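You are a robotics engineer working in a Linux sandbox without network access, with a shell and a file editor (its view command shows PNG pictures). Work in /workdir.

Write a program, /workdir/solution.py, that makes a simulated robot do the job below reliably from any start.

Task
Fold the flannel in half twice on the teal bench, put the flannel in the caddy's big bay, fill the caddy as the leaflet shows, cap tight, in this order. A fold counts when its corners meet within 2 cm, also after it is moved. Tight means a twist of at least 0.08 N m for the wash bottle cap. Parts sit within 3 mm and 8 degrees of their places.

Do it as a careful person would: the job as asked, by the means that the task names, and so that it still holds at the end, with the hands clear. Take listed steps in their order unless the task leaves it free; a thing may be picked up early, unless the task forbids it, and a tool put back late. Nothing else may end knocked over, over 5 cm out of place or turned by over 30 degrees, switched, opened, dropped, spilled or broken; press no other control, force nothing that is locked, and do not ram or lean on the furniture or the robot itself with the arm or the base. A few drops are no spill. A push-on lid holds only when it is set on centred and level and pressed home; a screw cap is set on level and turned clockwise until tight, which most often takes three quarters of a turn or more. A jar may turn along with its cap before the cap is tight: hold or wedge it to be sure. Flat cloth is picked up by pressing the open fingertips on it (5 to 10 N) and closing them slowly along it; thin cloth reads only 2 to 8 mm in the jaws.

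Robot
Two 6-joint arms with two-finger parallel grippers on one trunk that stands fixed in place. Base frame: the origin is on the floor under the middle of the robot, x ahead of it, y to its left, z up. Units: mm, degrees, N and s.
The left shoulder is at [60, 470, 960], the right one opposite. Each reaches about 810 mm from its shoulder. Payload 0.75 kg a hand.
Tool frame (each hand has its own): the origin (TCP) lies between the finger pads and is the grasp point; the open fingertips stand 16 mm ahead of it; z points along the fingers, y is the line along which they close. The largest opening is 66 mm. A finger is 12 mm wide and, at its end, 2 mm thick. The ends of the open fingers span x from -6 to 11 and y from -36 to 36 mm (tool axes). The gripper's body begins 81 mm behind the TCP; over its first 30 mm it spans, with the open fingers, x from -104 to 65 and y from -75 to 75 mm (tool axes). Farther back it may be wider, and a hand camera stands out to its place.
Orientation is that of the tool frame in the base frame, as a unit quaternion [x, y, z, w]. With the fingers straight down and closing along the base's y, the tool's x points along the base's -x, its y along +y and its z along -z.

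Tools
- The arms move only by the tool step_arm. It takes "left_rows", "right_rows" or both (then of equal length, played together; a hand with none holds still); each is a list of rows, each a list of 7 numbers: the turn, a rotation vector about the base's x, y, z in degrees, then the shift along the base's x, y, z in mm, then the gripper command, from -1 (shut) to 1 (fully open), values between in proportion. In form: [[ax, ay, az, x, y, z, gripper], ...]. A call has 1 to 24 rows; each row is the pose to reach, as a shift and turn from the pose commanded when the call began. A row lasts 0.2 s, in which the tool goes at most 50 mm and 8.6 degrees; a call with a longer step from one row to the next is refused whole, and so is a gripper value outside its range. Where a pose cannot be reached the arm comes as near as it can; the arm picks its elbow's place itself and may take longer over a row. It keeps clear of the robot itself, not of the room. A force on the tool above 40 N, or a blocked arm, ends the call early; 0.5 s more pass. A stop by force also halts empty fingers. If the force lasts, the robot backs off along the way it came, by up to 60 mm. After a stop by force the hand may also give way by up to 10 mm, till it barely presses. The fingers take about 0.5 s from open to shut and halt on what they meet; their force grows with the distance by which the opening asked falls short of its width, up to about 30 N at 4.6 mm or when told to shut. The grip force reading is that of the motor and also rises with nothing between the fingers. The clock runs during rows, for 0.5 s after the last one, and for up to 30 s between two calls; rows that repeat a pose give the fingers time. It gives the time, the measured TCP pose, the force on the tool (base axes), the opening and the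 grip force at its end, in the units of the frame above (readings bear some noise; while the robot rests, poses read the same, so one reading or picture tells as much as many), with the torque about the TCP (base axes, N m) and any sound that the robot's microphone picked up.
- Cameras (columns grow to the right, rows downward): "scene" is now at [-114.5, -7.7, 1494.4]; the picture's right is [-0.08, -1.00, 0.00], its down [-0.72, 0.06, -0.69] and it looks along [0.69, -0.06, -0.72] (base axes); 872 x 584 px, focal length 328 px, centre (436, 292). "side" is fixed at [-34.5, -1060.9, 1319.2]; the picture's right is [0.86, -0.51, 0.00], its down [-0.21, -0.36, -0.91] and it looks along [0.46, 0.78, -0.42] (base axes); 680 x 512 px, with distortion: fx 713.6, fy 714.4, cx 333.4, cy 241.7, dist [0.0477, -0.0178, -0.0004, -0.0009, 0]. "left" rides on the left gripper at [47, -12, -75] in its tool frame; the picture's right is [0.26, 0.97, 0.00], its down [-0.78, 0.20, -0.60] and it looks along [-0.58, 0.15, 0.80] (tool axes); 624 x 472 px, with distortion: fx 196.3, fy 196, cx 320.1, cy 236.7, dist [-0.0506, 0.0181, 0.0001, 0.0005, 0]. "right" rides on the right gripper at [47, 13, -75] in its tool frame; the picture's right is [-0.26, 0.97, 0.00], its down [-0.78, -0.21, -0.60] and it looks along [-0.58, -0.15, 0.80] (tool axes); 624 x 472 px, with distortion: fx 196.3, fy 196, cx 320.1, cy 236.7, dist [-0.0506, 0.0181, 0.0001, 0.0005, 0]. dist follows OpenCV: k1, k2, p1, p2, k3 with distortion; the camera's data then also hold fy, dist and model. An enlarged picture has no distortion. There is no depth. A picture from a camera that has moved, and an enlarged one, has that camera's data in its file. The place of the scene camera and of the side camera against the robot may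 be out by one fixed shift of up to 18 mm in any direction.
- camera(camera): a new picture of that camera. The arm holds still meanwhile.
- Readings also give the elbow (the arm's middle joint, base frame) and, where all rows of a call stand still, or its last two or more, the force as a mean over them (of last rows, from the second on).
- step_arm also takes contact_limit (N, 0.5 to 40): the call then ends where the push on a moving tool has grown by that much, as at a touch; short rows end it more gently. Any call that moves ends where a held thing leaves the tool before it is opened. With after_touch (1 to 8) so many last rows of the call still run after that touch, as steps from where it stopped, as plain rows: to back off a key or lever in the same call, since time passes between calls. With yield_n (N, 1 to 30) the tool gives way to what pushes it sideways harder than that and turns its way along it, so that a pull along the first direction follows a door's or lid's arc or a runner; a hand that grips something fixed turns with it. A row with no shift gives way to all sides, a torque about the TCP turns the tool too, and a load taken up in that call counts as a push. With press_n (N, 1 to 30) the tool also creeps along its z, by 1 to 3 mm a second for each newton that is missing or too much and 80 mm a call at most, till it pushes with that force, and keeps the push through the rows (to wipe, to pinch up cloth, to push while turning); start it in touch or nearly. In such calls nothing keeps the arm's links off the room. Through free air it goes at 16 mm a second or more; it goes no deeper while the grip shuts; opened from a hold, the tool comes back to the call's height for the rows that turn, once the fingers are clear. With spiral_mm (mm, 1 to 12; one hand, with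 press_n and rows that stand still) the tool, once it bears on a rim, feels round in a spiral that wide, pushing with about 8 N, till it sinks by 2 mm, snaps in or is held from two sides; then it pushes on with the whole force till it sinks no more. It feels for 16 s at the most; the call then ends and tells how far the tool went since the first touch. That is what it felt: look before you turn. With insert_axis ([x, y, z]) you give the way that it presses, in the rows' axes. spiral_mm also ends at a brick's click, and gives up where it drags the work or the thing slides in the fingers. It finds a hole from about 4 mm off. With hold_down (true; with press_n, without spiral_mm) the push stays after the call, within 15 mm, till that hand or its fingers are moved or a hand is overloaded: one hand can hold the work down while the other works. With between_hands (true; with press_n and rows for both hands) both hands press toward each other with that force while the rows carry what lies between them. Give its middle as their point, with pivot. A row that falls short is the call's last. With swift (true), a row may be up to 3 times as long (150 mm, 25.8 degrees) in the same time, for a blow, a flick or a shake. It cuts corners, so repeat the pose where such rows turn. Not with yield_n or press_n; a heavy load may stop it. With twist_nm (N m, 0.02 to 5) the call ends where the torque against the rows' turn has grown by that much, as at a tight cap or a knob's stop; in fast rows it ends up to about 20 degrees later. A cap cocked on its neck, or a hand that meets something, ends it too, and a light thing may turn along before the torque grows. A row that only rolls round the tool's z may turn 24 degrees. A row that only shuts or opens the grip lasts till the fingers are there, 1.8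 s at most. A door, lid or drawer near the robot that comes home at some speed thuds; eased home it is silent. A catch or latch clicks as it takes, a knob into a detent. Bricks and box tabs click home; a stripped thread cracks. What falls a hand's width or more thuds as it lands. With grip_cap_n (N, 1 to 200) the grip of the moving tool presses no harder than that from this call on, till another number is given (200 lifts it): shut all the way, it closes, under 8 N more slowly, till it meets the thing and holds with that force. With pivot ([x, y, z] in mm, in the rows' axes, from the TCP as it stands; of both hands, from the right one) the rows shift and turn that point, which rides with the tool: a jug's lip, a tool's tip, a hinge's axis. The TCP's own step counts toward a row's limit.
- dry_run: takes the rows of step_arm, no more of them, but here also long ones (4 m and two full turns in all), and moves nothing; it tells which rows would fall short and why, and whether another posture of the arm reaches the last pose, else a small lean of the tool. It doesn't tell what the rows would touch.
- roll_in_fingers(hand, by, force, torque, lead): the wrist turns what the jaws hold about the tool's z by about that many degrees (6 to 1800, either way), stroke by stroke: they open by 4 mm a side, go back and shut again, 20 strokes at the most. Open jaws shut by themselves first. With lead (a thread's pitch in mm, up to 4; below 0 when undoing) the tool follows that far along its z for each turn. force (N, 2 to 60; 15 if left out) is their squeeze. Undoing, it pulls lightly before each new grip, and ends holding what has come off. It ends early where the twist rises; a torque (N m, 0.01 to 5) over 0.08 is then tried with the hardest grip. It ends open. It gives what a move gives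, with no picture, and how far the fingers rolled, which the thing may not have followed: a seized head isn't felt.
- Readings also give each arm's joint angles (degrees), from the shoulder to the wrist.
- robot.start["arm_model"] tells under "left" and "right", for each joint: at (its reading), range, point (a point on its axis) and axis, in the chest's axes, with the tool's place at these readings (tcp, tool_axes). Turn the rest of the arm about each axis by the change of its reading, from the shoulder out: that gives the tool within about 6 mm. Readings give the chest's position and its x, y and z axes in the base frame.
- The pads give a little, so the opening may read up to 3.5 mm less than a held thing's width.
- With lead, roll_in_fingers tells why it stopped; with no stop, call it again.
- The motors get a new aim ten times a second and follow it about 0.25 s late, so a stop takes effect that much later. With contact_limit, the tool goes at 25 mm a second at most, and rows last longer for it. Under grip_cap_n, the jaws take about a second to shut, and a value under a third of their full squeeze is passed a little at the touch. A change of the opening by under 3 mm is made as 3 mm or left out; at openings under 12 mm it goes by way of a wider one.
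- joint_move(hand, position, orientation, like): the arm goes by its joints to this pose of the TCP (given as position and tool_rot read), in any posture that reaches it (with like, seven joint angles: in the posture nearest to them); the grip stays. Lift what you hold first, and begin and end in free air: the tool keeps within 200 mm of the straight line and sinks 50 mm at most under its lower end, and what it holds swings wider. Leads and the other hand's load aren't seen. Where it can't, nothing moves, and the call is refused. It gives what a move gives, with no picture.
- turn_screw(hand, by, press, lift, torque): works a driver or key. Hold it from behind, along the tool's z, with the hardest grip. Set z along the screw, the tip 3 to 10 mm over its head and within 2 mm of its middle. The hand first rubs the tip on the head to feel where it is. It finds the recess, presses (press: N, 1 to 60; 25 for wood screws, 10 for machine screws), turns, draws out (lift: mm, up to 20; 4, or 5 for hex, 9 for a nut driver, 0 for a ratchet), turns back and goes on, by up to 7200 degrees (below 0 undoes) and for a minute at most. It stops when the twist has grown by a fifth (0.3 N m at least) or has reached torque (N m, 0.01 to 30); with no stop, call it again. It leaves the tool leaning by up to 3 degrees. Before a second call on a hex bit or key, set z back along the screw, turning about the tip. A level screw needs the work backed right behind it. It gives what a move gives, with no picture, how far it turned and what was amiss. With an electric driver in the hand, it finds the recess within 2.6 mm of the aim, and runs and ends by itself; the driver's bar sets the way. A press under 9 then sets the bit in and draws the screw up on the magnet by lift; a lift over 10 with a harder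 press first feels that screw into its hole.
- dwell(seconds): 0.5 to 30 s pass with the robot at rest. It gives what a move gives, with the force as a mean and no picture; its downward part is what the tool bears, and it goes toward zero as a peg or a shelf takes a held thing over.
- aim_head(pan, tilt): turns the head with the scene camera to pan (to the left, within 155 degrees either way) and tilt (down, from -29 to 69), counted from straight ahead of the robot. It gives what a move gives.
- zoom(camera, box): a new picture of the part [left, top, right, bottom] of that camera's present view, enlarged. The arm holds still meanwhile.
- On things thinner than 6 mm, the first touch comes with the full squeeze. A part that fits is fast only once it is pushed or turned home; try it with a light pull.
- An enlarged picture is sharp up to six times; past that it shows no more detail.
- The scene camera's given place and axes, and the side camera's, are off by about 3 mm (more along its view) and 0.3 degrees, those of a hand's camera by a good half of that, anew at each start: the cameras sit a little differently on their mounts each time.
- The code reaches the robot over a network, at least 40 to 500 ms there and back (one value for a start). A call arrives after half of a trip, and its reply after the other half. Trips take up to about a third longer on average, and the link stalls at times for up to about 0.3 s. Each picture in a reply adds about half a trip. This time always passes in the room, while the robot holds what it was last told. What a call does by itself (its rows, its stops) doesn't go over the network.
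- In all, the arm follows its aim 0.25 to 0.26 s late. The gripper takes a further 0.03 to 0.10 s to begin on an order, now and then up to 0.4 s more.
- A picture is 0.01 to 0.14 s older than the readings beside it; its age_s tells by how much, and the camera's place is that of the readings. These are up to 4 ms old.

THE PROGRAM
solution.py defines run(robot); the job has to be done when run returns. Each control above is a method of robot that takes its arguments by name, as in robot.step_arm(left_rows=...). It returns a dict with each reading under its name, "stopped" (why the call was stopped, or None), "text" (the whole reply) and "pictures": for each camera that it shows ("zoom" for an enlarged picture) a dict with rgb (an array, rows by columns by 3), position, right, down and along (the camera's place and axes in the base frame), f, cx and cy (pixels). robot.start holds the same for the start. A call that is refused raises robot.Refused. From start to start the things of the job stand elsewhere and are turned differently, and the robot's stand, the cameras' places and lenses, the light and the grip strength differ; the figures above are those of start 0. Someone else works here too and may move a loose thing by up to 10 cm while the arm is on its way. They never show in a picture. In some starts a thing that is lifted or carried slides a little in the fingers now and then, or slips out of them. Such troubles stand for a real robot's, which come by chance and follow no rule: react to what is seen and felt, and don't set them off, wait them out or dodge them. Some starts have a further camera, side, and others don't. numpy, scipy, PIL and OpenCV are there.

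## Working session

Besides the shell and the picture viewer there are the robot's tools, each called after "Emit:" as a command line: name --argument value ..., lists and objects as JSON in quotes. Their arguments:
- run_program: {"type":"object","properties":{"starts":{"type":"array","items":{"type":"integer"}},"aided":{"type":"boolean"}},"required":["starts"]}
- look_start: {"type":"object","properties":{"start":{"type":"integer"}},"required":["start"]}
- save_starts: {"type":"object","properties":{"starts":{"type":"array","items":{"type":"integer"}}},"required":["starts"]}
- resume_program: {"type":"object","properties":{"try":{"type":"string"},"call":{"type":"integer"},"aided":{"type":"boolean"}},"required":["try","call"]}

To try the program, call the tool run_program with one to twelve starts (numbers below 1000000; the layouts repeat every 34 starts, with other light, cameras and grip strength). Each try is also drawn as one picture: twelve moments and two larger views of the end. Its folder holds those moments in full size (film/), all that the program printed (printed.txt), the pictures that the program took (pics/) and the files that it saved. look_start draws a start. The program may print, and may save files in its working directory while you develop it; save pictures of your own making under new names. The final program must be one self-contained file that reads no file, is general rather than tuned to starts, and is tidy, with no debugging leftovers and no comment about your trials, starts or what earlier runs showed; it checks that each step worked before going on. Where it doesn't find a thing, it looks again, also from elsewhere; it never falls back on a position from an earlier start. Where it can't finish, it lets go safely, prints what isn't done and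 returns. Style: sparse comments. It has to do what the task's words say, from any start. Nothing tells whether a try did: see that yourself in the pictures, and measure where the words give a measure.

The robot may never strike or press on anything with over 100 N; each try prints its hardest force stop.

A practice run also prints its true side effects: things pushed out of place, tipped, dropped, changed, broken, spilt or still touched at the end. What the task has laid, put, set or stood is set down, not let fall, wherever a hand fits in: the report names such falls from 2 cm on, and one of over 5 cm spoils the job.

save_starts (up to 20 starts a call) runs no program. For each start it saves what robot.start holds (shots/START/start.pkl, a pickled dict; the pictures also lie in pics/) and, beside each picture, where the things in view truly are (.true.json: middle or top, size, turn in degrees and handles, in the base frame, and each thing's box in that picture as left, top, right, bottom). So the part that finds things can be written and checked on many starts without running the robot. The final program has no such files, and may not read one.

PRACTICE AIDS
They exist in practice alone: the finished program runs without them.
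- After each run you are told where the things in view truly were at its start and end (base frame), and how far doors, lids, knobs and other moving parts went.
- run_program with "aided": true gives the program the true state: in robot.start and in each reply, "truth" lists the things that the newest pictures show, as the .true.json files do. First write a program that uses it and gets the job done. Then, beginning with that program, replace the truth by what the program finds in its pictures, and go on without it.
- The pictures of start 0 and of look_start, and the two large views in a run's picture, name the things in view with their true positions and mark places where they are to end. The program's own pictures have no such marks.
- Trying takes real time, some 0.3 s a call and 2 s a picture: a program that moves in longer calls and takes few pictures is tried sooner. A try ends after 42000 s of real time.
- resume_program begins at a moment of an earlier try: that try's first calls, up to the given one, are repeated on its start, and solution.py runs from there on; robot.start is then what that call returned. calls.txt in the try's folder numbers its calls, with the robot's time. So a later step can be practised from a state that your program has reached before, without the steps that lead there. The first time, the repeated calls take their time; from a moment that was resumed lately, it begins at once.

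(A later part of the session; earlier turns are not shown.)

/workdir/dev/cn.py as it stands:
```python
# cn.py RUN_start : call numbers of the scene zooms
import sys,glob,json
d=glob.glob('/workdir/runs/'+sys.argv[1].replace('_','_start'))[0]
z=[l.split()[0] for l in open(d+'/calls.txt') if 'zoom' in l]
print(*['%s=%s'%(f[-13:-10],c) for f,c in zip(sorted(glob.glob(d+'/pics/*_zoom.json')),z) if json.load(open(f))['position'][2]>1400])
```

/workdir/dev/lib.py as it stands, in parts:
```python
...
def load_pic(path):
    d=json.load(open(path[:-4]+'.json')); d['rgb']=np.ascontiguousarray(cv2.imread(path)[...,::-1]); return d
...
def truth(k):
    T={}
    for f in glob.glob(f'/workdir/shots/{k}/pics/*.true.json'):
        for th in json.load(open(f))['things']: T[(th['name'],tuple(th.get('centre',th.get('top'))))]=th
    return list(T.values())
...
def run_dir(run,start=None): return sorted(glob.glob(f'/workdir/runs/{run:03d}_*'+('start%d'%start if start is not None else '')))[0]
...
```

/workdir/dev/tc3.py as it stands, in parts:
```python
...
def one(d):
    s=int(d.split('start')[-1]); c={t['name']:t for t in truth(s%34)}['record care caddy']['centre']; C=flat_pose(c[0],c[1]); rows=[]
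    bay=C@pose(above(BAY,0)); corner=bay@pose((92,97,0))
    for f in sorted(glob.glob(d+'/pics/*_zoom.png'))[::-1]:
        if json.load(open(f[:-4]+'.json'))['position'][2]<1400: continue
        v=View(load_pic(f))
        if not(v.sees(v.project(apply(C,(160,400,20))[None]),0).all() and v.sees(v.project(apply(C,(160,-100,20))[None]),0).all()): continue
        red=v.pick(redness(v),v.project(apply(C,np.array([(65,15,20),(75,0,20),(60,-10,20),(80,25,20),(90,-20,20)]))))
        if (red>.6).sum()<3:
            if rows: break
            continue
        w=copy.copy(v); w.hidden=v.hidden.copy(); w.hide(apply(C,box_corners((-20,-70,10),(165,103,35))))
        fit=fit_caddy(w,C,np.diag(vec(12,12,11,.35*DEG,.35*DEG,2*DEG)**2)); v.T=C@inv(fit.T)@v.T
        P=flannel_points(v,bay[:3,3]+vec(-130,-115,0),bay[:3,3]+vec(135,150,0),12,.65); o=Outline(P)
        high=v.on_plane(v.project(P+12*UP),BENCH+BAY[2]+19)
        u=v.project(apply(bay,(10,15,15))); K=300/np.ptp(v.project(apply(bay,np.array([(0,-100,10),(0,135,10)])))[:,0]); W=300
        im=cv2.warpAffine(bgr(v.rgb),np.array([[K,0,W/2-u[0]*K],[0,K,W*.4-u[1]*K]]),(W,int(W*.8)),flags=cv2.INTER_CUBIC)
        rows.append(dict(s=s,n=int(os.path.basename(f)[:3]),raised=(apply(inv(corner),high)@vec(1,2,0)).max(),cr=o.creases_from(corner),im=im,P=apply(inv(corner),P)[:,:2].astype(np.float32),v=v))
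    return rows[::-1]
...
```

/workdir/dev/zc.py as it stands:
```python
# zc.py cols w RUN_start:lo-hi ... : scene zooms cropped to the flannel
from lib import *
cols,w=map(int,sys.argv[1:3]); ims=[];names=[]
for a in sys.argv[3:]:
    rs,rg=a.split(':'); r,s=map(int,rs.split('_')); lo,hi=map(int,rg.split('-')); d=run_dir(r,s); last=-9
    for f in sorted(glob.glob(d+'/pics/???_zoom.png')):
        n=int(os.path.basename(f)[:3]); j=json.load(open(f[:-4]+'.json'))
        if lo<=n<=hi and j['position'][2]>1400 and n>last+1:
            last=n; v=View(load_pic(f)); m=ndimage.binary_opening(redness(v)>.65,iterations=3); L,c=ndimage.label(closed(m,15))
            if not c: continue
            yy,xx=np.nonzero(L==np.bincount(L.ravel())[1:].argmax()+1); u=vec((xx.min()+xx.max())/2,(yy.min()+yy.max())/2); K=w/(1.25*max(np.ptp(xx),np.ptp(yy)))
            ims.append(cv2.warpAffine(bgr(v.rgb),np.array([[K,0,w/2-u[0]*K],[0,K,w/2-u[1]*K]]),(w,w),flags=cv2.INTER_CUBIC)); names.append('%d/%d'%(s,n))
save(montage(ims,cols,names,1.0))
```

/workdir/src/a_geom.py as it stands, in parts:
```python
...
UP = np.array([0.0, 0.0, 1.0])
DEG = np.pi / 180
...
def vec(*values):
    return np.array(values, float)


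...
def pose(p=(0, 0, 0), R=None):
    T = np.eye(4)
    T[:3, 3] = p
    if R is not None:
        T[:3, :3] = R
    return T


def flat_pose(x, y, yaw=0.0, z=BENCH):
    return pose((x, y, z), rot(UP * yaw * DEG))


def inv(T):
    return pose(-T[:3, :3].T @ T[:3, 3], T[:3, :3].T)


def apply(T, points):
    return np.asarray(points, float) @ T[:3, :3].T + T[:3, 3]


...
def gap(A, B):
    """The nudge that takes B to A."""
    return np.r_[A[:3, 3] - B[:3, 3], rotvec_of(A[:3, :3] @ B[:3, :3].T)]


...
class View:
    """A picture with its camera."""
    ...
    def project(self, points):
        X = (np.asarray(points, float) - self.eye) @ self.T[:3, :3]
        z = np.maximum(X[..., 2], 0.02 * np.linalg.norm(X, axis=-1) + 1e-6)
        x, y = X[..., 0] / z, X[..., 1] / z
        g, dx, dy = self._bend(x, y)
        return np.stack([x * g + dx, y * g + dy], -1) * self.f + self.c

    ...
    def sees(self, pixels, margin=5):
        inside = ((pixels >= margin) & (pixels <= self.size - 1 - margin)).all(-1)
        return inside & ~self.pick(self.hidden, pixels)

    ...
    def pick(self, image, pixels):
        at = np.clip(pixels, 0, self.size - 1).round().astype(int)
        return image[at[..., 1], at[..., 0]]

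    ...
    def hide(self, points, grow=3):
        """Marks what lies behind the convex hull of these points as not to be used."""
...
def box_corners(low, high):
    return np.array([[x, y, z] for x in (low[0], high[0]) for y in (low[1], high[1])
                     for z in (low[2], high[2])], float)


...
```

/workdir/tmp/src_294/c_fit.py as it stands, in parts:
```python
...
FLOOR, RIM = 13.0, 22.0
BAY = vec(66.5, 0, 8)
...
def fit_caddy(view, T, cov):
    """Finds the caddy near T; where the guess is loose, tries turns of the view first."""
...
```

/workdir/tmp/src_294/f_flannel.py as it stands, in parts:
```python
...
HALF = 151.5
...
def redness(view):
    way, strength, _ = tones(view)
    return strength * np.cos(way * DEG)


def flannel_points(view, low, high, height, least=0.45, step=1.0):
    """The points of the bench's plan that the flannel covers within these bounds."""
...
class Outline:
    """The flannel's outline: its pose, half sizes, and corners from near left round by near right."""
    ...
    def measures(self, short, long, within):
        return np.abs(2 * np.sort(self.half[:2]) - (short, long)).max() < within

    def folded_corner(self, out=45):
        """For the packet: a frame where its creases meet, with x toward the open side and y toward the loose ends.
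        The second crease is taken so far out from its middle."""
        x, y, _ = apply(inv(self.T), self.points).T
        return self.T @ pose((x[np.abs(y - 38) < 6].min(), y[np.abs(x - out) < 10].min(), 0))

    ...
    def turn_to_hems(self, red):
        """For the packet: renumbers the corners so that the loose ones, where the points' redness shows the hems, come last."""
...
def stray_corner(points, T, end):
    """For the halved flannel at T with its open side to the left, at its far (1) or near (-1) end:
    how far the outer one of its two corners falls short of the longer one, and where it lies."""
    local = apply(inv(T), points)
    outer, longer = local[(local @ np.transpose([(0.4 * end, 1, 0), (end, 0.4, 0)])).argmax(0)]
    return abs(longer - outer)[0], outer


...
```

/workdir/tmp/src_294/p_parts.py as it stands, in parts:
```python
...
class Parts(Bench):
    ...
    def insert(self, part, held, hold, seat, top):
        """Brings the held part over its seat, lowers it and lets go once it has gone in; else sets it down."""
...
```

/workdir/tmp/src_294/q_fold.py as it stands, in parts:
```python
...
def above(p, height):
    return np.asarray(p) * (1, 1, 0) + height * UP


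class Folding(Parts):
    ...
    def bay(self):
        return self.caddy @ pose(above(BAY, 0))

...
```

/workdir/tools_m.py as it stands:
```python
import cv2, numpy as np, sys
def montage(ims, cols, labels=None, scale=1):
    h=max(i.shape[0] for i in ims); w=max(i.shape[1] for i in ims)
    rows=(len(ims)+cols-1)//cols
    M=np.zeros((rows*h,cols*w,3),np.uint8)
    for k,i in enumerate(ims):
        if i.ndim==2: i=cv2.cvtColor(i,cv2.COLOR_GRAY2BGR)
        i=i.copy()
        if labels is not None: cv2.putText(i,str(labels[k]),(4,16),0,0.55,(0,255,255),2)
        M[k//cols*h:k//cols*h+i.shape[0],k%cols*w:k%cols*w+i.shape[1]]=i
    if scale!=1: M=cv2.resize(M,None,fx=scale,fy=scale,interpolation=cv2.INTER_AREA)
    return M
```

View /workdir/tmp/a.png

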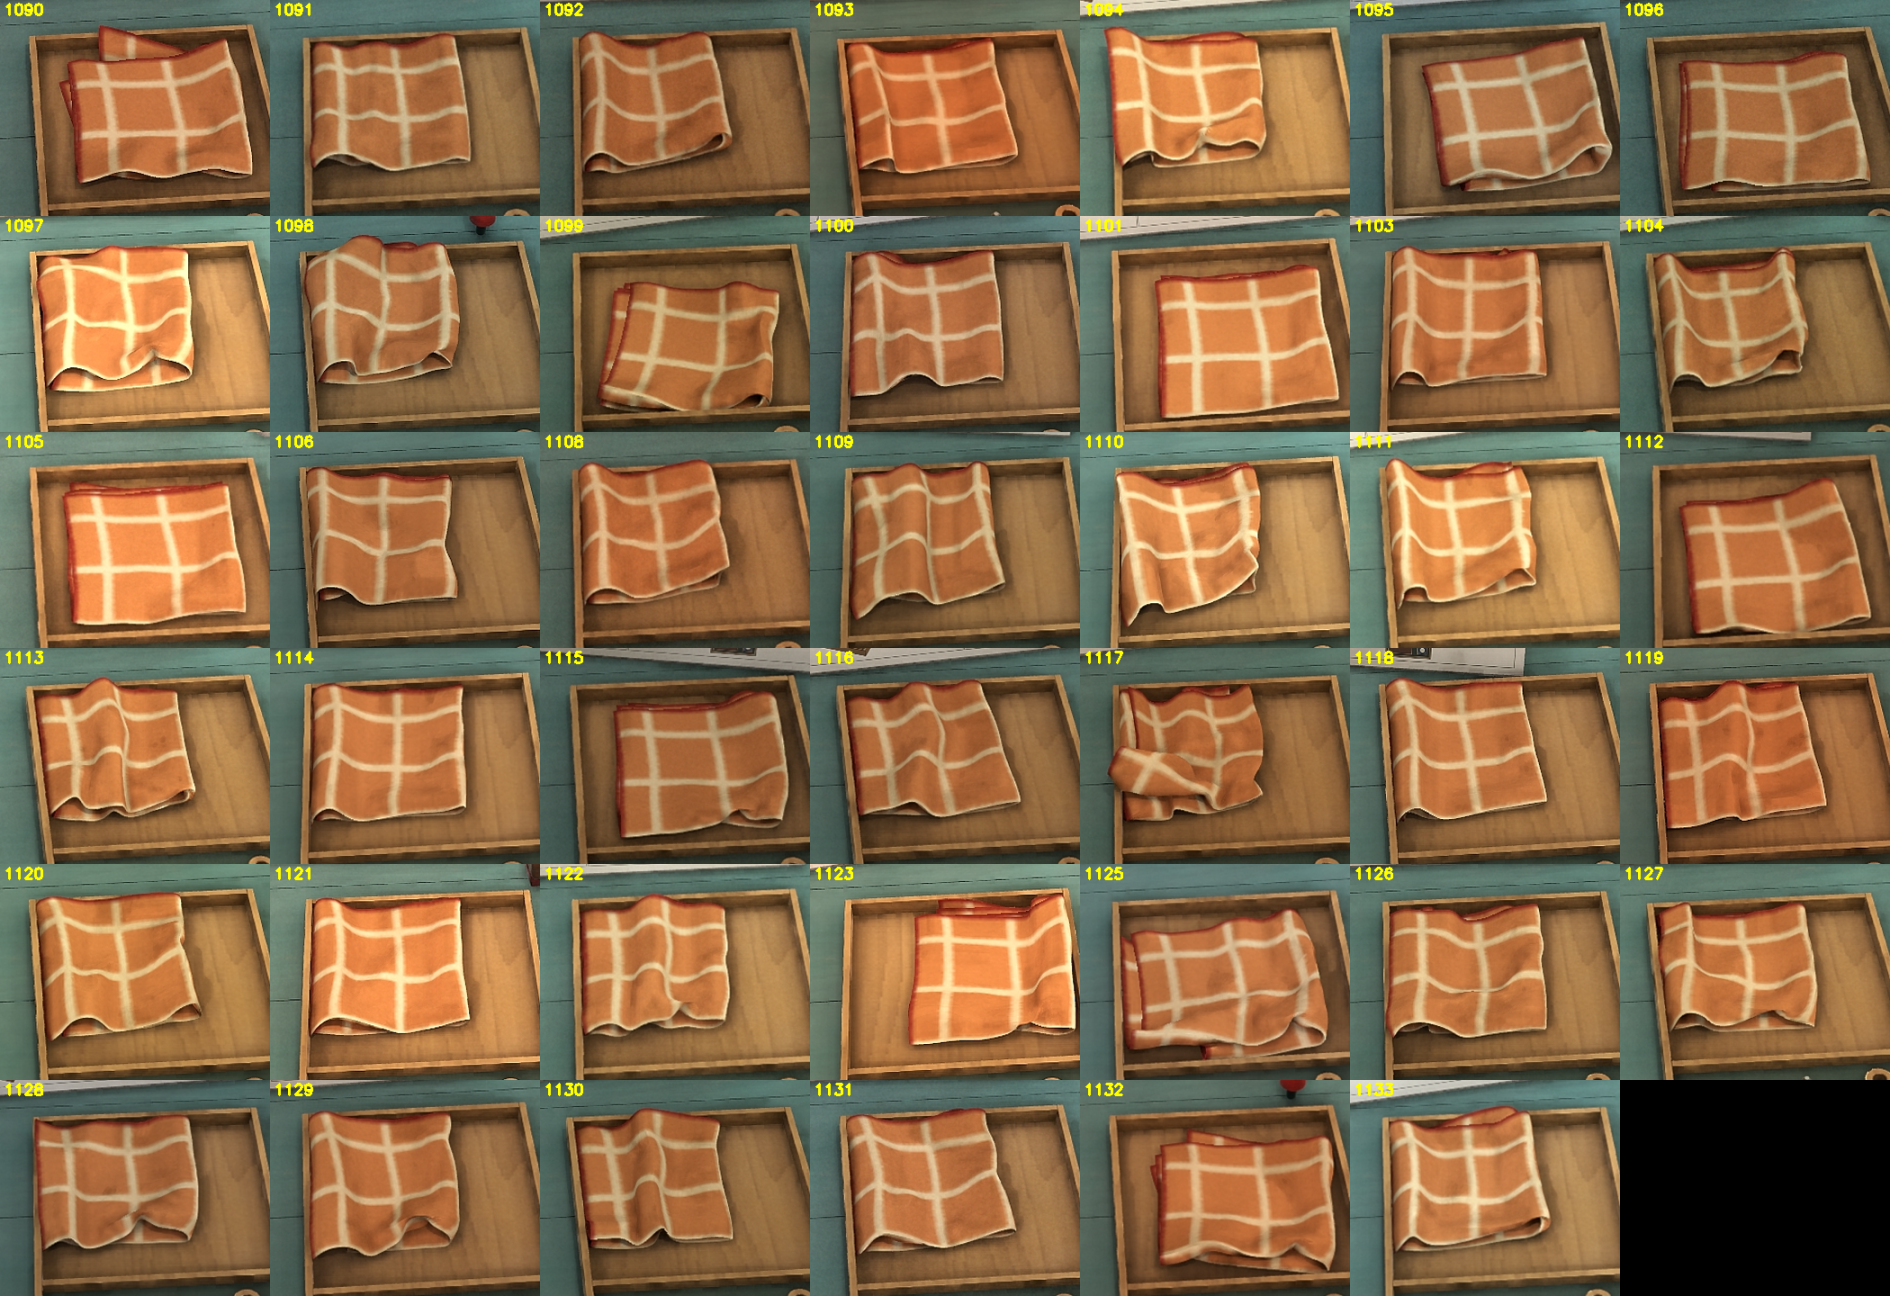

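```bash
cd /workdir/dev && sed -i 's/np.array(\[(65,15,20).*(90,-20,20)\])/np.array([(x,y,20) for x in range(40,101,5) for y in range(-10,41,5)])/; s/(red>.6).sum()<3/(red>.6).mean()<.45/' tc3.py && time OMP_NUM_THREADS=1 python3 tc3.py 276 286 288 294
```

```text
1090 362: -87 (153 170) | 372: -11 (145 122)
1091 306: -97 (174 160) | 319: -22 (145 136) | 331: -14 (137 131)
1092 236: -97 (176 167) | 246: -4 (145 118)
1093 252: -106 (153 183) | 263: -8 (148 130)
1094 247: -107 (176 178) | 257: 37 (137 123) | 269: -13 (140 128)
1095 241: -98 (165 175) | 252: -4 (141 121)
1096 265: -74 (170 166) | 275: -8 (140 134) | 285: -6 (134 139) | 294: -6 (133 139) | 304: -7 (139 136)
1097 227: -87 (162 175) | 237: -14 (143 129)
1098 236: -51 (159 160) | 247: -12 (137 120)
1099 250: -109 (173 171) | 259: -10 (132 129)
1100 258: -110 (162 180) | 269: -6 (140 131) | 280: -9 (140 126)
1101 247: -103 (167 173) | 258: -6 (143 122)
1102 232: -94 (150 183) | 248: -2 (143 125)
1103 255: -109 (164 183) | 271: -6 (140 134) | 289: -4 (136 127)
1104 217: -105 (150 196) | 234: -5 (141 113)
1105 239: -76 (162 166) | 254: -5 (142 121)
1106 215: -113 (152 196) | 230: -5 (141 122)
1107 232: -86 (158 176) | 247: -9 (148 120)
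1108 237: -94 (177 166) | 252: -2 (142 120)
1109 287: -93 (155 167) | 302: -15 (133 126)
1110 378: -94 (167 185) | 394: -1 (149 125)
1111 242: -110 (154 196) | 258: 2 (139 127) | 270: -9 (138 133)
1112 243: -85 (166 161) | 258: -9 (146 123)
1113 235: -110 (152 190) | 251: -14 (145 126)
1114 274: -129 (157 192) | 290: -9 (143 130)
1115 237: -96 (160 173) | 253: -17 (141 129)
1116 243: -102 (162 177) | 259: -19 (137 128)
1117 270: -28 (169 163) | 286: -8 (145 125)
1118 236: -93 (156 177) | 251: -2 (141 120)
1119 247: -105 (161 182) | 265: -21 (142 128)
1120 229: -109 (164 179) | 247: -4 (140 123)
1121 250: -112 (141 187) | 265: -8 (142 127)
1122 245: -91 (169 170) | 261: -17 (142 128)
1123 274: -139 (149 189) | 292: -9 (139 125)
1124 236: -122 (154 184) | 251: -7 (144 125)
1125 232: -45 (161 171) | 248: -7 (141 125)
1126 233: -93 (177 168) | 248: 24 (140 118) | 260: -17 (141 136) | 276: 24 (137 118) | 288: -15 (142 133)
1127 233: -54 (158 163) | 250: 9 (132 126) | 262: -16 (139 129)
1128 240: -81 (177 160) | 258: 24 (158 120) | 269: -28 (158 130) | 284: 24 (139 122) | 296: 3 (140 131)
1129 235: -79 (169 165) | 251: -4 (138 121)
1130 230: -97 (153 185) | 246: -14 (136 127)
1131 236: -115 (163 180) | 251: -5 (141 128)
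1132 273: -113 (157 194) | 288: -28 (148 117)
1133 240: -96 (176 166) | 255: -7 (141 121)
real	0m25.424s
user	0m38.684s
sys	0m4.623s
```

View /workdir/tmp/a.png

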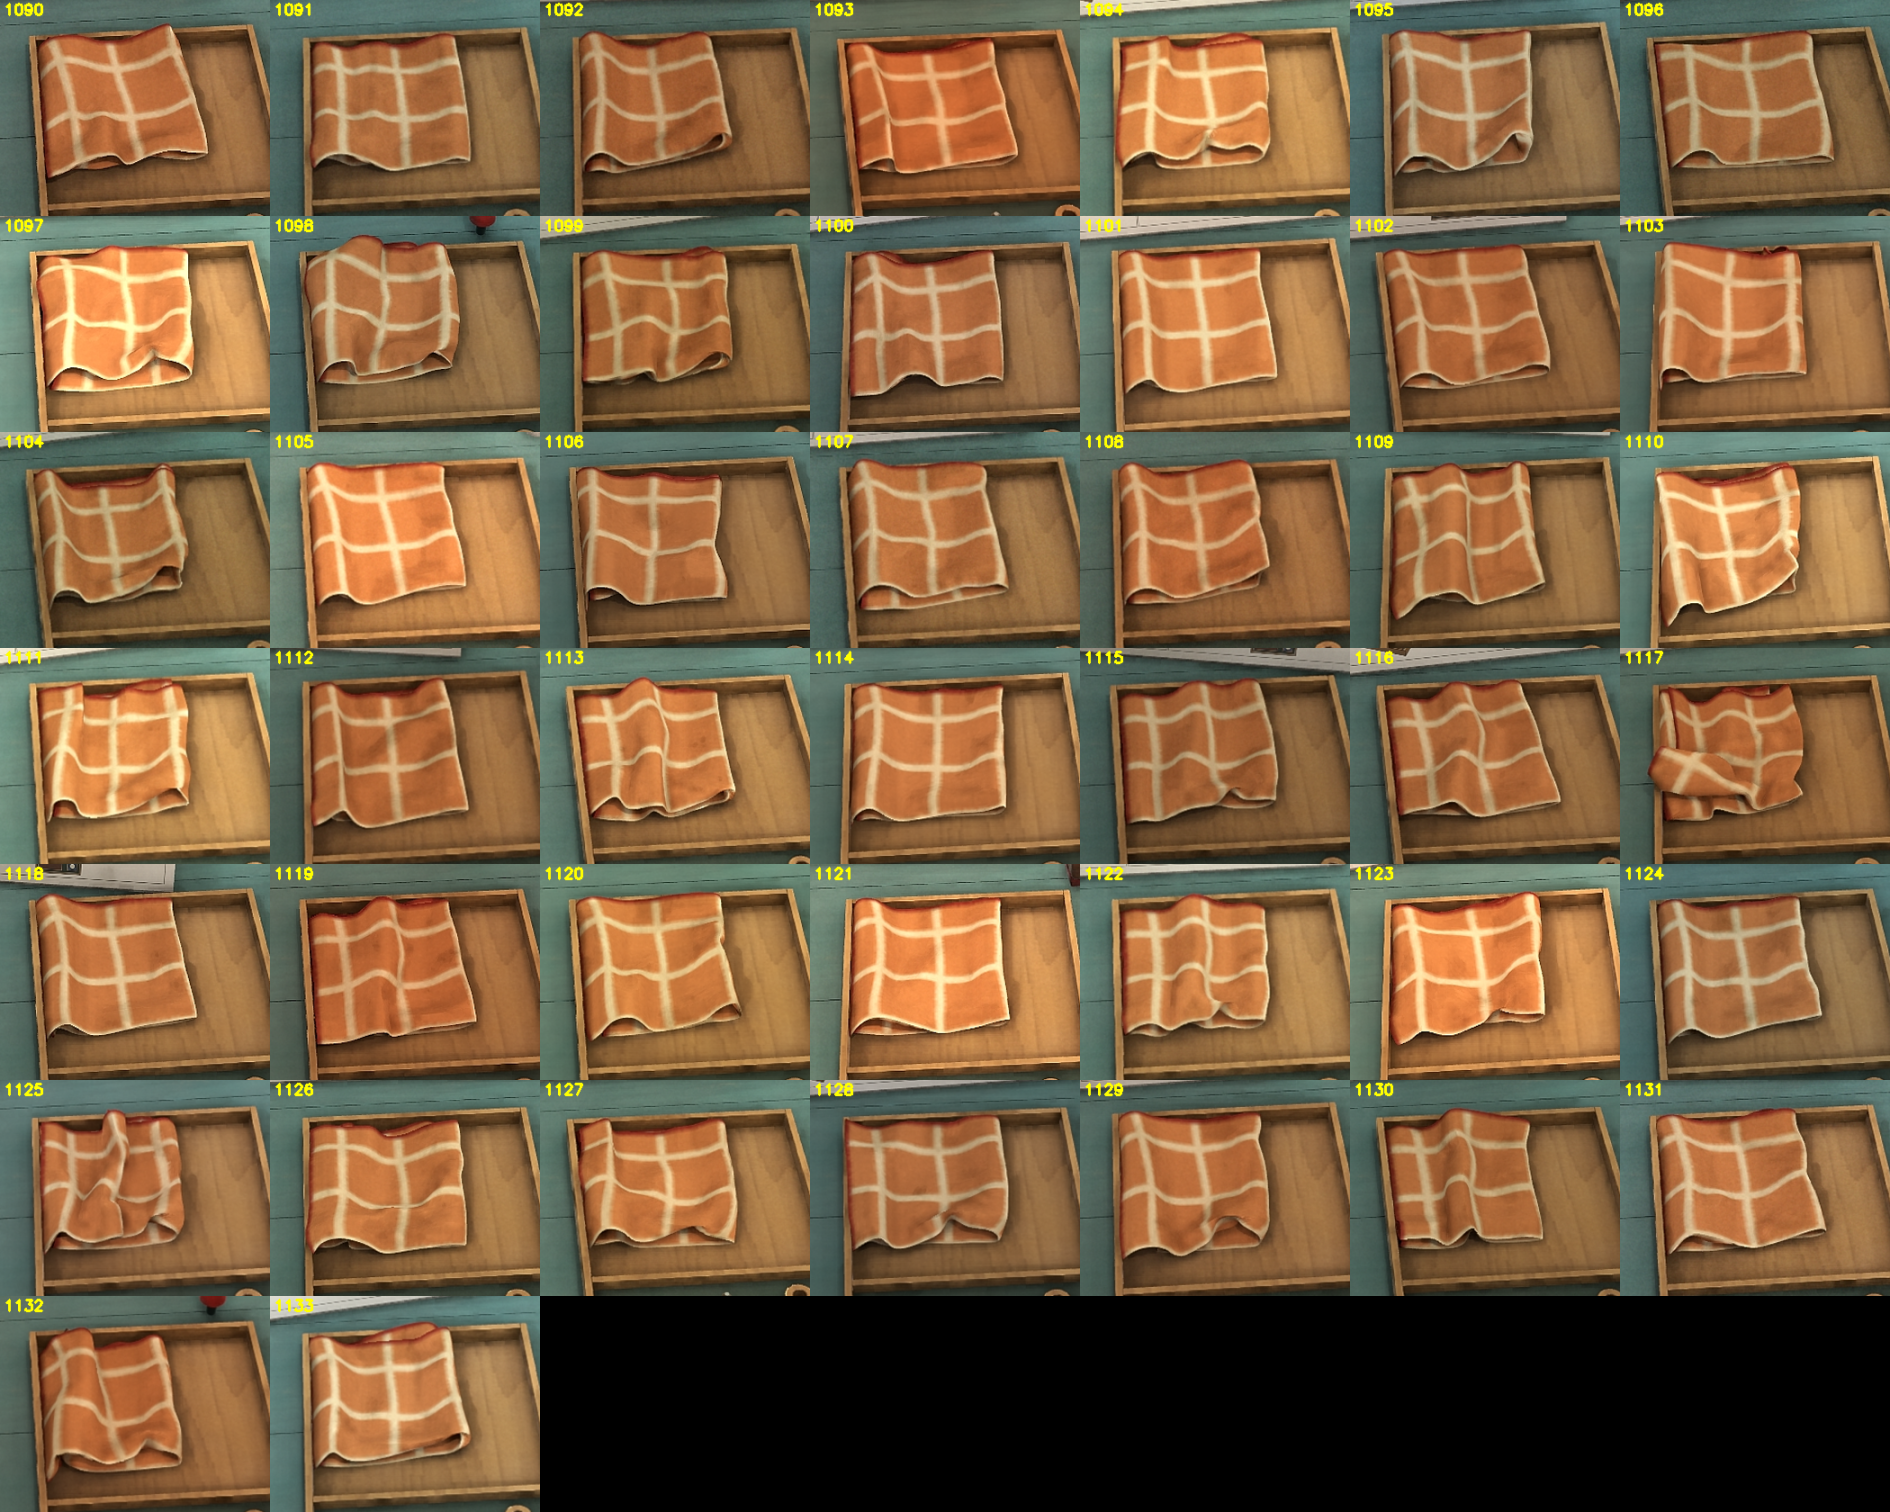

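```bash
cd /workdir/dev && ls ../runs/294_start1126/film | head -40 | tr '\n' ' '; cat > /tmp/m.py <<'E'
import sys; sys.path.insert(0,'/workdir/dev')
from lib import *
R=pickle.load(open('/workdir/tmp/tc3.pkl','rb'))
out=[]
for rows in R:
    r=rows[-1]; x,y=-r['P'].T
    out.append((x[y<22].max(),r['s'],r['cr'][0],r['raised'],x[(y<10)].min()))
for o in sorted(out)[::-1][:20]: print('%.0f %d cr %.0f raised %.0f far %.0f'%o)
from multiprocessing import Pool
def one(d):
    s=int(d.split('start')[-1]); c={t['name']:t for t in truth(s%34)}['record care caddy']['centre']; C=flat_pose(c[0],c[1]); res=[]; last=-9
    for f in sorted(glob.glob(d+'/pics/*_zoom.png')):
        n=int(os.path.basename(f)[:3])
        if n<60 or n==last+1 or json.load(open(f[:-4]+'.json'))['position'][2]<1400: continue
        v=View(load_pic(f))
        if not(v.sees(v.project(apply(C,(200,650,0))[None]),0).all()): continue
        if v.sees(v.project(apply(C,(160,-100,20))[None]),0).all() and not v.sees(v.project(apply(C,(250,690,0))[None]),0).all(): break
        last=n
        v.hide(apply(C,box_corners((-165,-103,0),(165,103,RIM))),2)
        P=flannel_points(v,C[:3,3]+vec(-240,60,0),C[:3,3]+vec(260,700,0),5,.45,1.5)
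        if len(P)<3000: continue
        o=Outline(P)
        if o.measures(HALF,HALF,36): break
        if o.measures(HALF,2*HALF,45) and o.half[0]>o.half[1]: res.append('%d: %.0f %.0f'%(n,*[stray_corner(o.points,o.T,e)[0] for e in (1,-1)]))
    return s,res
with Pool(2) as p:
    for s,res in p.map(one,[d for r in ('276','286','288','294') for d in sorted(glob.glob('/workdir/runs/%s*'%r))]): print(s,' | '.join(res))
E
time OMP_NUM_THREADS=1 python3 /tmp/m.py
```

```text
00_0s.png 01_33s.png 02_72s.png 03_96s.png 04_139s.png 05_199s.png 06_281s.png 07_390s.png 08_543s.png 09_636s.png 10_746s.png 11_878s.png 169 1110 cr 149 raised -1 far -12
162 1109 cr 133 raised -15 far -8
160 1132 cr 148 raised -28 far -0
155 1119 cr 142 raised -21 far 2
155 1100 cr 140 raised -9 far -14
154 1123 cr 139 raised -9 far -10
152 1115 cr 141 raised -17 far -6
152 1090 cr 145 raised -11 far -12
151 1107 cr 148 raised -9 far -16
150 1120 cr 140 raised -4 far -17
149 1131 cr 141 raised -5 far -16
149 1129 cr 138 raised -4 far -17
149 1126 cr 142 raised -15 far -9
149 1125 cr 141 raised -7 far -11
149 1117 cr 145 raised -8 far -14
149 1112 cr 146 raised -9 far -13
149 1093 cr 148 raised -8 far -12
148 1124 cr 144 raised -7 far -14
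148 1108 cr 142 raised -2 far -24
148 1105 cr 142 raised -5 far -17
1090 98: 1 5 | 129: 1 2 | 157: 1 3
1091 108: 1 7 | 137: 1 6 | 165: 1 10
1092 105: 3 7
1093 101: 1 5 | 117: 1 6
1094 116: 1 7
1095 112: 1 5
1096 102: 1 5
1097 100: 1 5
1098 106: 1 5
1099 100: 1 5
1100 122: 1 5
1101 114: 1 7
1102 106: 1 5
1103 121: 1 7
1104 85: 1 7
1105 105: 1 5
1106 83: 1 5
1107 102: 1 5
1108 105: 1 7
1109 134: 1 7
1110 132: 1 7 | 169: 1 6
1111 83: 1 7 | 113: 1 8
1112 113: 1 5
1113 104: 1 5
1114 126: 1 5 | 146: 1 6
1115 104: 1 2
1116 84: 1 8 | 114: 1 7
1117 115: 1 5
1118 103: 1 5
1119 107: 3 2
1120 99: 1 5
1121 114: 1 7
1122 108: 1 5
1123 122: 1 8 | 143: 1 7
1124 103: 1 8
1125 100: 1 5
1126 105: 1 5
1127 103: 1 7
1128 113: 1 5
1129 112: 1 5
1130 99: 1 5
1131 102: 1 7
1132 102: 1 4 | 141: 18 2
1133 107: 1 7
real	0m6.151s
user	0m9.430s
sys	0m1.497s
```

```bash
cd /workdir/dev && python3 zc.py 7 270 294_1132:100-200 276_1090:150-372 286_1110:130-394
```

```text
(no output)
```

View /workdir/tmp/a.png

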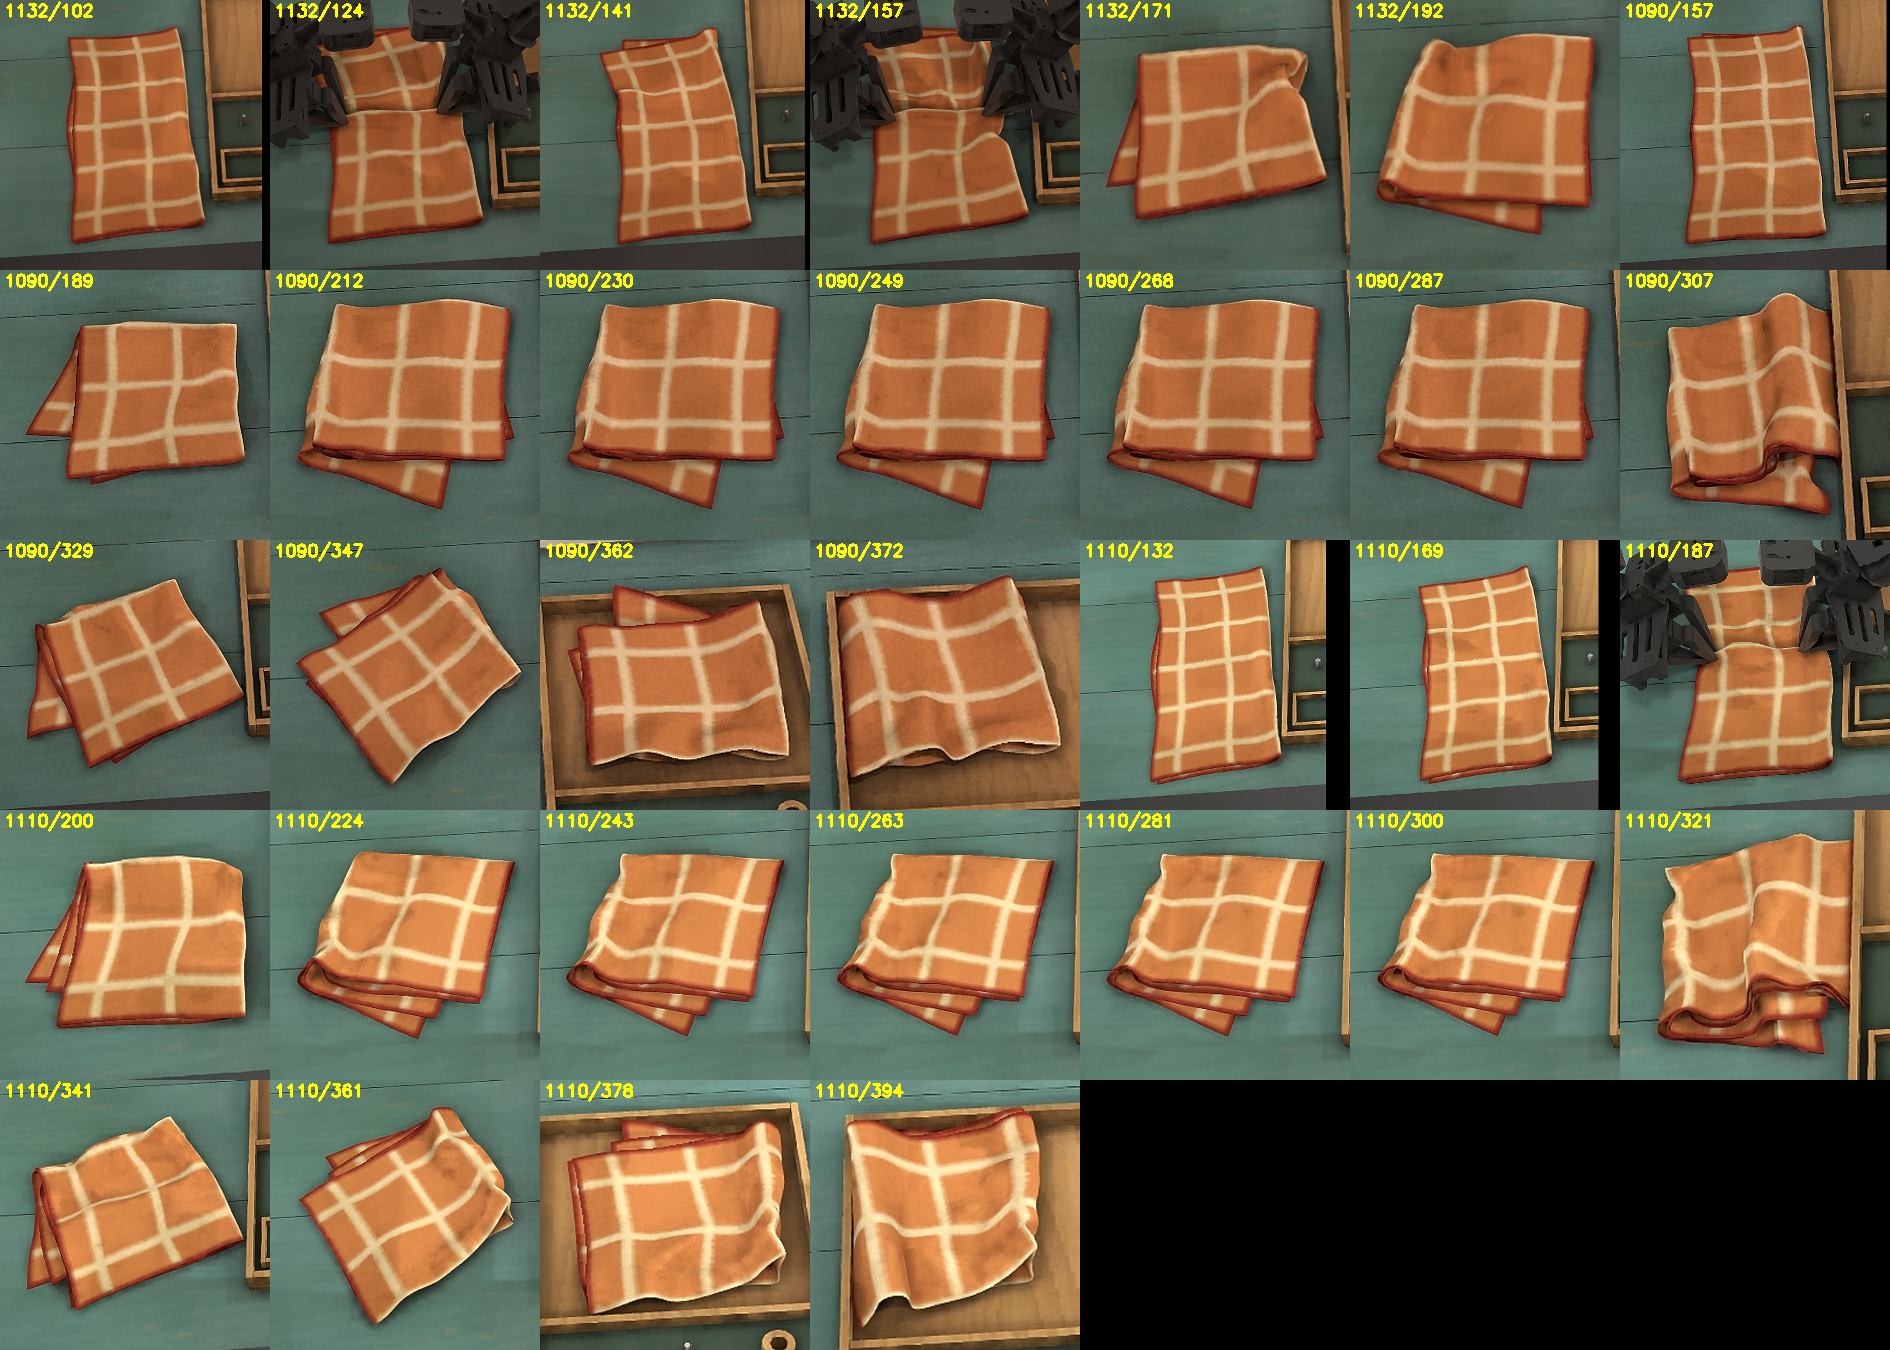

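```bash
cd /workdir/dev && python3 cn.py 286_1110; sed -n 186,275p ../runs/286_start1110/calls.txt | awk '{printf "%s:%s:%s ", $1,$2,substr($4,1,4); for(i=5;i<=NF;i++) printf "%s ",$i}'; echo; cat ../runs/286_start1110/printed.txt; cat > /tmp/m.py <<'E'
import sys; sys.path.insert(0,'/workdir/dev')
from lib import *
for r,s,ns in ((286,1110,(200,224,243,263,281,300,321)),(276,1090,(189,212,230,249,268,287,307)),(294,1132,(171,192,216))):
    c={t['name']:t for t in truth(s%34)}['record care caddy']['centre']; C=flat_pose(c[0],c[1]); bay=C@pose(above(BAY,0)); wall=C@flat_pose(0,103,180,0); fix=None
    for n in ns:
        v=View(load_pic(run_dir(r,s)+'/pics/%03d_zoom.png'%n))
        if n==ns[0]: continue
        if fix is None: fix=C@inv(fit_caddy(v,C,np.diag(vec(12,12,11,.35*DEG,.35*DEG,2*DEG)**2)).T)
        v.T=fix@v.T
        P=flannel_points(v,bay[:3,3]+vec(-300,-115,0),bay[:3,3]+vec(135,450,0),12,.65); o=Outline(P); o.turn_to_hems(v.pick(redness(v),v.project(P+12*UP)))
        print(s,n,c[:2],gap(flat_pose(max(wall[0,3]-60,400),wall[1,3]+106,180),o.T)[[0,1,5]]/(1,1,DEG), apply(inv(o.folded_corner()),P)[:,0].max())
E
python3 /tmp/m.py
```

```text
008=7 039=32 050=40 062=49 078=61 104=82 114=90 132=105 169=138 170=139 187=154 200=166 201=167 224=187 243=205 263=223 281=240 300=257 321=277 322=278 341=296 361=314 378=330 394=346 395=347
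186:375.0:step 187:375.1:zoom 188:380.4:step 189:382.1:step 190:383.3:step 191:388.9:step 192:390.1:step 193:391.9:step 194:392.6:step 195:394.2:step 196:394.9:step 197:396.3:step 198:397.9:step 199:398.7:join 200:400.1:step 201:401.8:step 202:405.8:step 203:407.6:step 204:412.4:step 205:412.4:zoom 206:417.8:step 207:419.5:step 208:420.7:step 209:421.5:step 210:427.0:step 211:428.2:step 212:430.0:step 213:430.9:step 214:432.5:step 215:433.3:step 216:434.7:step 217:436.2:step 218:437.0:join 219:438.8:step 220:442.8:step 221:444.6:step 222:449.4:step 223:449.4:zoom 224:454.7:step 225:456.4:step 226:457.7:step 227:463.3:step 228:464.5:step 229:466.2:step 230:467.0:step 231:468.7:step 232:469.4:step 233:470.6:step 234:472.2:step 235:472.9:join 236:474.7:step 237:478.7:step 238:480.5:step 239:485.3:step 240:485.3:zoom 241:490.6:step 242:492.4:step 243:493.6:step 244:499.2:step 245:500.4:step 246:502.1:step 247:503.3:step 248:504.9:step 249:505.6:step 250:507.0:step 251:508.6:step 252:509.4:join 253:511.1:step 254:515.1:step 255:516.9:step 256:521.7:step 257:521.8:zoom 258:527.0:step 259:528.8:step 260:530.0:step 261:530.8:step 262:536.4:step 263:537.5:step 264:539.3:step 265:540.5:step 266:545.9:step 267:550.3:step 268:552.5:step 269:554.0:step 270:555.2:step 271:556.4:step 272:557.8:step 273:559.5:step 274:563.1:step 275:564.9:step 
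1110 224 [435.0, -20.0] [ 8.75 -6.   10.81] 181.030592129078
1110 243 [435.0, -20.0] [ 8.75 -5.25 10.11] 180.2199871395756
1110 263 [435.0, -20.0] [ 8.75 -3.75 10.08] 180.21850953888347
1110 281 [435.0, -20.0] [ 6.5 -2.5 10.3] 180.22707898648298
1110 300 [435.0, -20.0] [ 5.5  -0.75 10.38] 180.2293788427332
1110 321 [435.0, -20.0] [-6.25 37.25  1.26] 178.71387788475886
1090 212 [435.0, -120.0] [ 8.   -2.25  5.78] 189.95258369442786
1090 230 [435.0, -120.0] [ 7.25 -1.    5.58] 189.951916741991
1090 249 [435.0, -120.0] [6.25 1.   5.58] 190.04922292743436
1090 268 [435.0, -120.0] [6.   2.25 5.39] 189.9490553102791
1090 287 [435.0, -120.0] [4.5  4.25 5.39] 190.1369004994704
1090 307 [435.0, -120.0] [ 1.5  42.5   1.86] 194.47499433456608
1132 192 [435.0, -120.0] [6.5  2.75 6.54] 172.8485215748866
1132 216 [435.0, -120.0] [-12.5   47.75  -5.37] 167.09944983167395
```

```bash
cd /workdir && grep -n "def travel" -B22 -A36 src/*.py | cut -d- -f2- | cut -c1-200; grep -n "def solve\|def reach\|def stretch\|def follows\|def can\|def clear\|def ik\|def \w*" src/b_arm.py | tr '\n' ' '
```

```text
186-        ways = []
187-        for hold in part.holds:
188-            ways += [(hold[4] + cost + self.awkwardness(T), inv(part.T) @ T, hold) for cost, T in grips(part.kind, part.T, hold)]
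189-        ways = [way for way in ways if way[0] < np.inf]
190-        solids = self.solids(part)
191-        for hold in part.holds:
192-            chosen = [k for k, way in enumerate(ways) if way[2] is hold]
193-            if chosen:
194-                poses = [part.T @ ways[k][1] @ pose((0, 0, -back)) for k in chosen for back in (0, 25)]
195-                room = clearance(poses, hand_points(min(hold[1] + 18, OPEN)), solids).reshape(-1, 2).min(1)
196-                for k, free in zip(chosen, room):
197-                    ways[k] = (ways[k][0] + crowding(free), *ways[k][1:])
198-        return sorted((way for way in ways if way[0] < np.inf), key=lambda way: way[0])
199-
200-    def placings(self, part, held, width, target):
201-        """The cheapest way to have the held part at this pose, or at one that looks the same: cost and pose."""
202-        turns = [target @ flat_pose(0, 0, yaw, 0) for yaw in range(0, 360, part.kind.turn or 15)]
203-        poses = [T @ inv(held) for T in turns]
204-        costs = [self.awkwardness(T) + self.awkwardness(shifted(T, 40 * UP)) if T[2, 2] < -0.55 else np.inf for T in poses]
205-        room = clearance(poses, hand_points(width + 10), self.solids(part))
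206-        return min(((cost / 2 + crowding(free), T) for cost, free, T in zip(costs, room, turns)), key=lambda way: way[0])
207-
src/p_parts.py:208:    def travel(self, T, load=None, arm=None, **options):
209-        """Takes a hand up, over everything and down to T. load: points of what it holds, in its frame."""
210-        arm = arm or self.right
211-        arm.sync()
212-        points = hand_points(arm.width) if load is None else np.r_[hand_points(arm.width), load]
213-        solids = self.solids() + [Solid(flat_pose(0, 0), 2000, 2000, -100, 20 if load is not None else 85)]
214-        solids += [s for part in self.known() if part.seat is None for s in part_solids(part.kind, shifted(part.T, 10 * UP))]
215-        for height in range(0, 260, 10):
216-            ends = [arm.raised(end, height) for end in (arm.aim, T)]
217-            way = arm.arc(*ends, 25)
218-            if clearance(way, points, solids).min() >= 14:
219-                break
220-        arm.go(ends[0], *arm.arc(*ends)[1:], T, **options)
221-
222-    # Handling
223-
224-    def still_fits(self, part, G, doubt):
225-        """Brings the part's pose up to date from close by. Returns whether the planned grasp of it is still good."""
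226-        planned, holds, part.T = part.T, part.holds, self.closely(part, doubt)
227-        if part.T is None or part.holds is not holds or norm(gap(part.T, planned) * vec(1, 1, 0, 0, 0, 40)) > 15:
228-            return False
229-        return self.right.stretch(part.T @ G) < 0
230-
231-    def pick(self, part, target, near=None):
232-        """Takes a part so that it can be brought to the target. The load is then: part, pose in the hand, hold."""
233-        arm = self.right
234-        for _ in range(6):
235-            if part.T is None and not self.search([part], near):
236-                raise Trouble(f"the {part.name} was not found")
237-            ways = self.grasps(part)
238-            if not ways:
239-                near, part.T = part.T[:3, 3], None
240-                continue
241-            cost, G, hold = min(((cost + min(self.placings(part, inv(G), hold[1], target)[0], 100), G, hold)
242-                                 for cost, G, hold in ways[:25]), key=lambda way: way[0])
243-            note('pick', part.name, cost, 'tilt', 180 - tilt_of(G), 'facing', facing_of(part.T @ G), hold)  #dev
244-            opening, near = min(hold[1] + 18, OPEN), apply(part.T, part.kind.middle)
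16:    def __init__(self, robot, side): 38:    def _chain(self, q): 48:    def _true(self, q, error=None): 56:    def _solve(self, T, q, forward): 75:    def take(self, reply): 82:    def value(self, name): 86:    def T(self): 90:    def facing(self): 94:    def roll(self): 98:    def width(self): 101:    def stretch(self, T): 107:    def bend(self, T): 114:    def bearing(self, p): 119:    def _camera(self, q, error): 122:    def _camera_slopes(self, q): 127:    def camera_cov(self): 131:    def placed(self, view): 136:    def look(self, around=None): 153:    def find_fingers(self, view): 159:    def learn(self, camera, cov): 175:    def _lead(self, q): 184:    def rest(self): 189:    def sync(self): 204:    def commands(self, path, trim=False): 221:    def holding(self, q): 226:    def follow(self, path, width=None, trim=False, **options): 230:    def grip_for(self, width): 233:    def go(self, *stops, **options): 236:    def raised(self, T, height): 243:    def arc(self, start, end, step=130.0): 245:        def unswung(T): 262:    def swing(self, T, speed=230.0, **options): 265:    def settle(self, T, point=(0, 0, 0), within=0.8, depth=1.2, turn=1.0, tries=6): 279:    def set_width(self, width, rows=1, **options): 283:def play(moves, **options): 314:def go(stops, speed=200.0, width=None, trim=False, **options): 330:def set_widths(arms, width, rows=1, **options): 
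```

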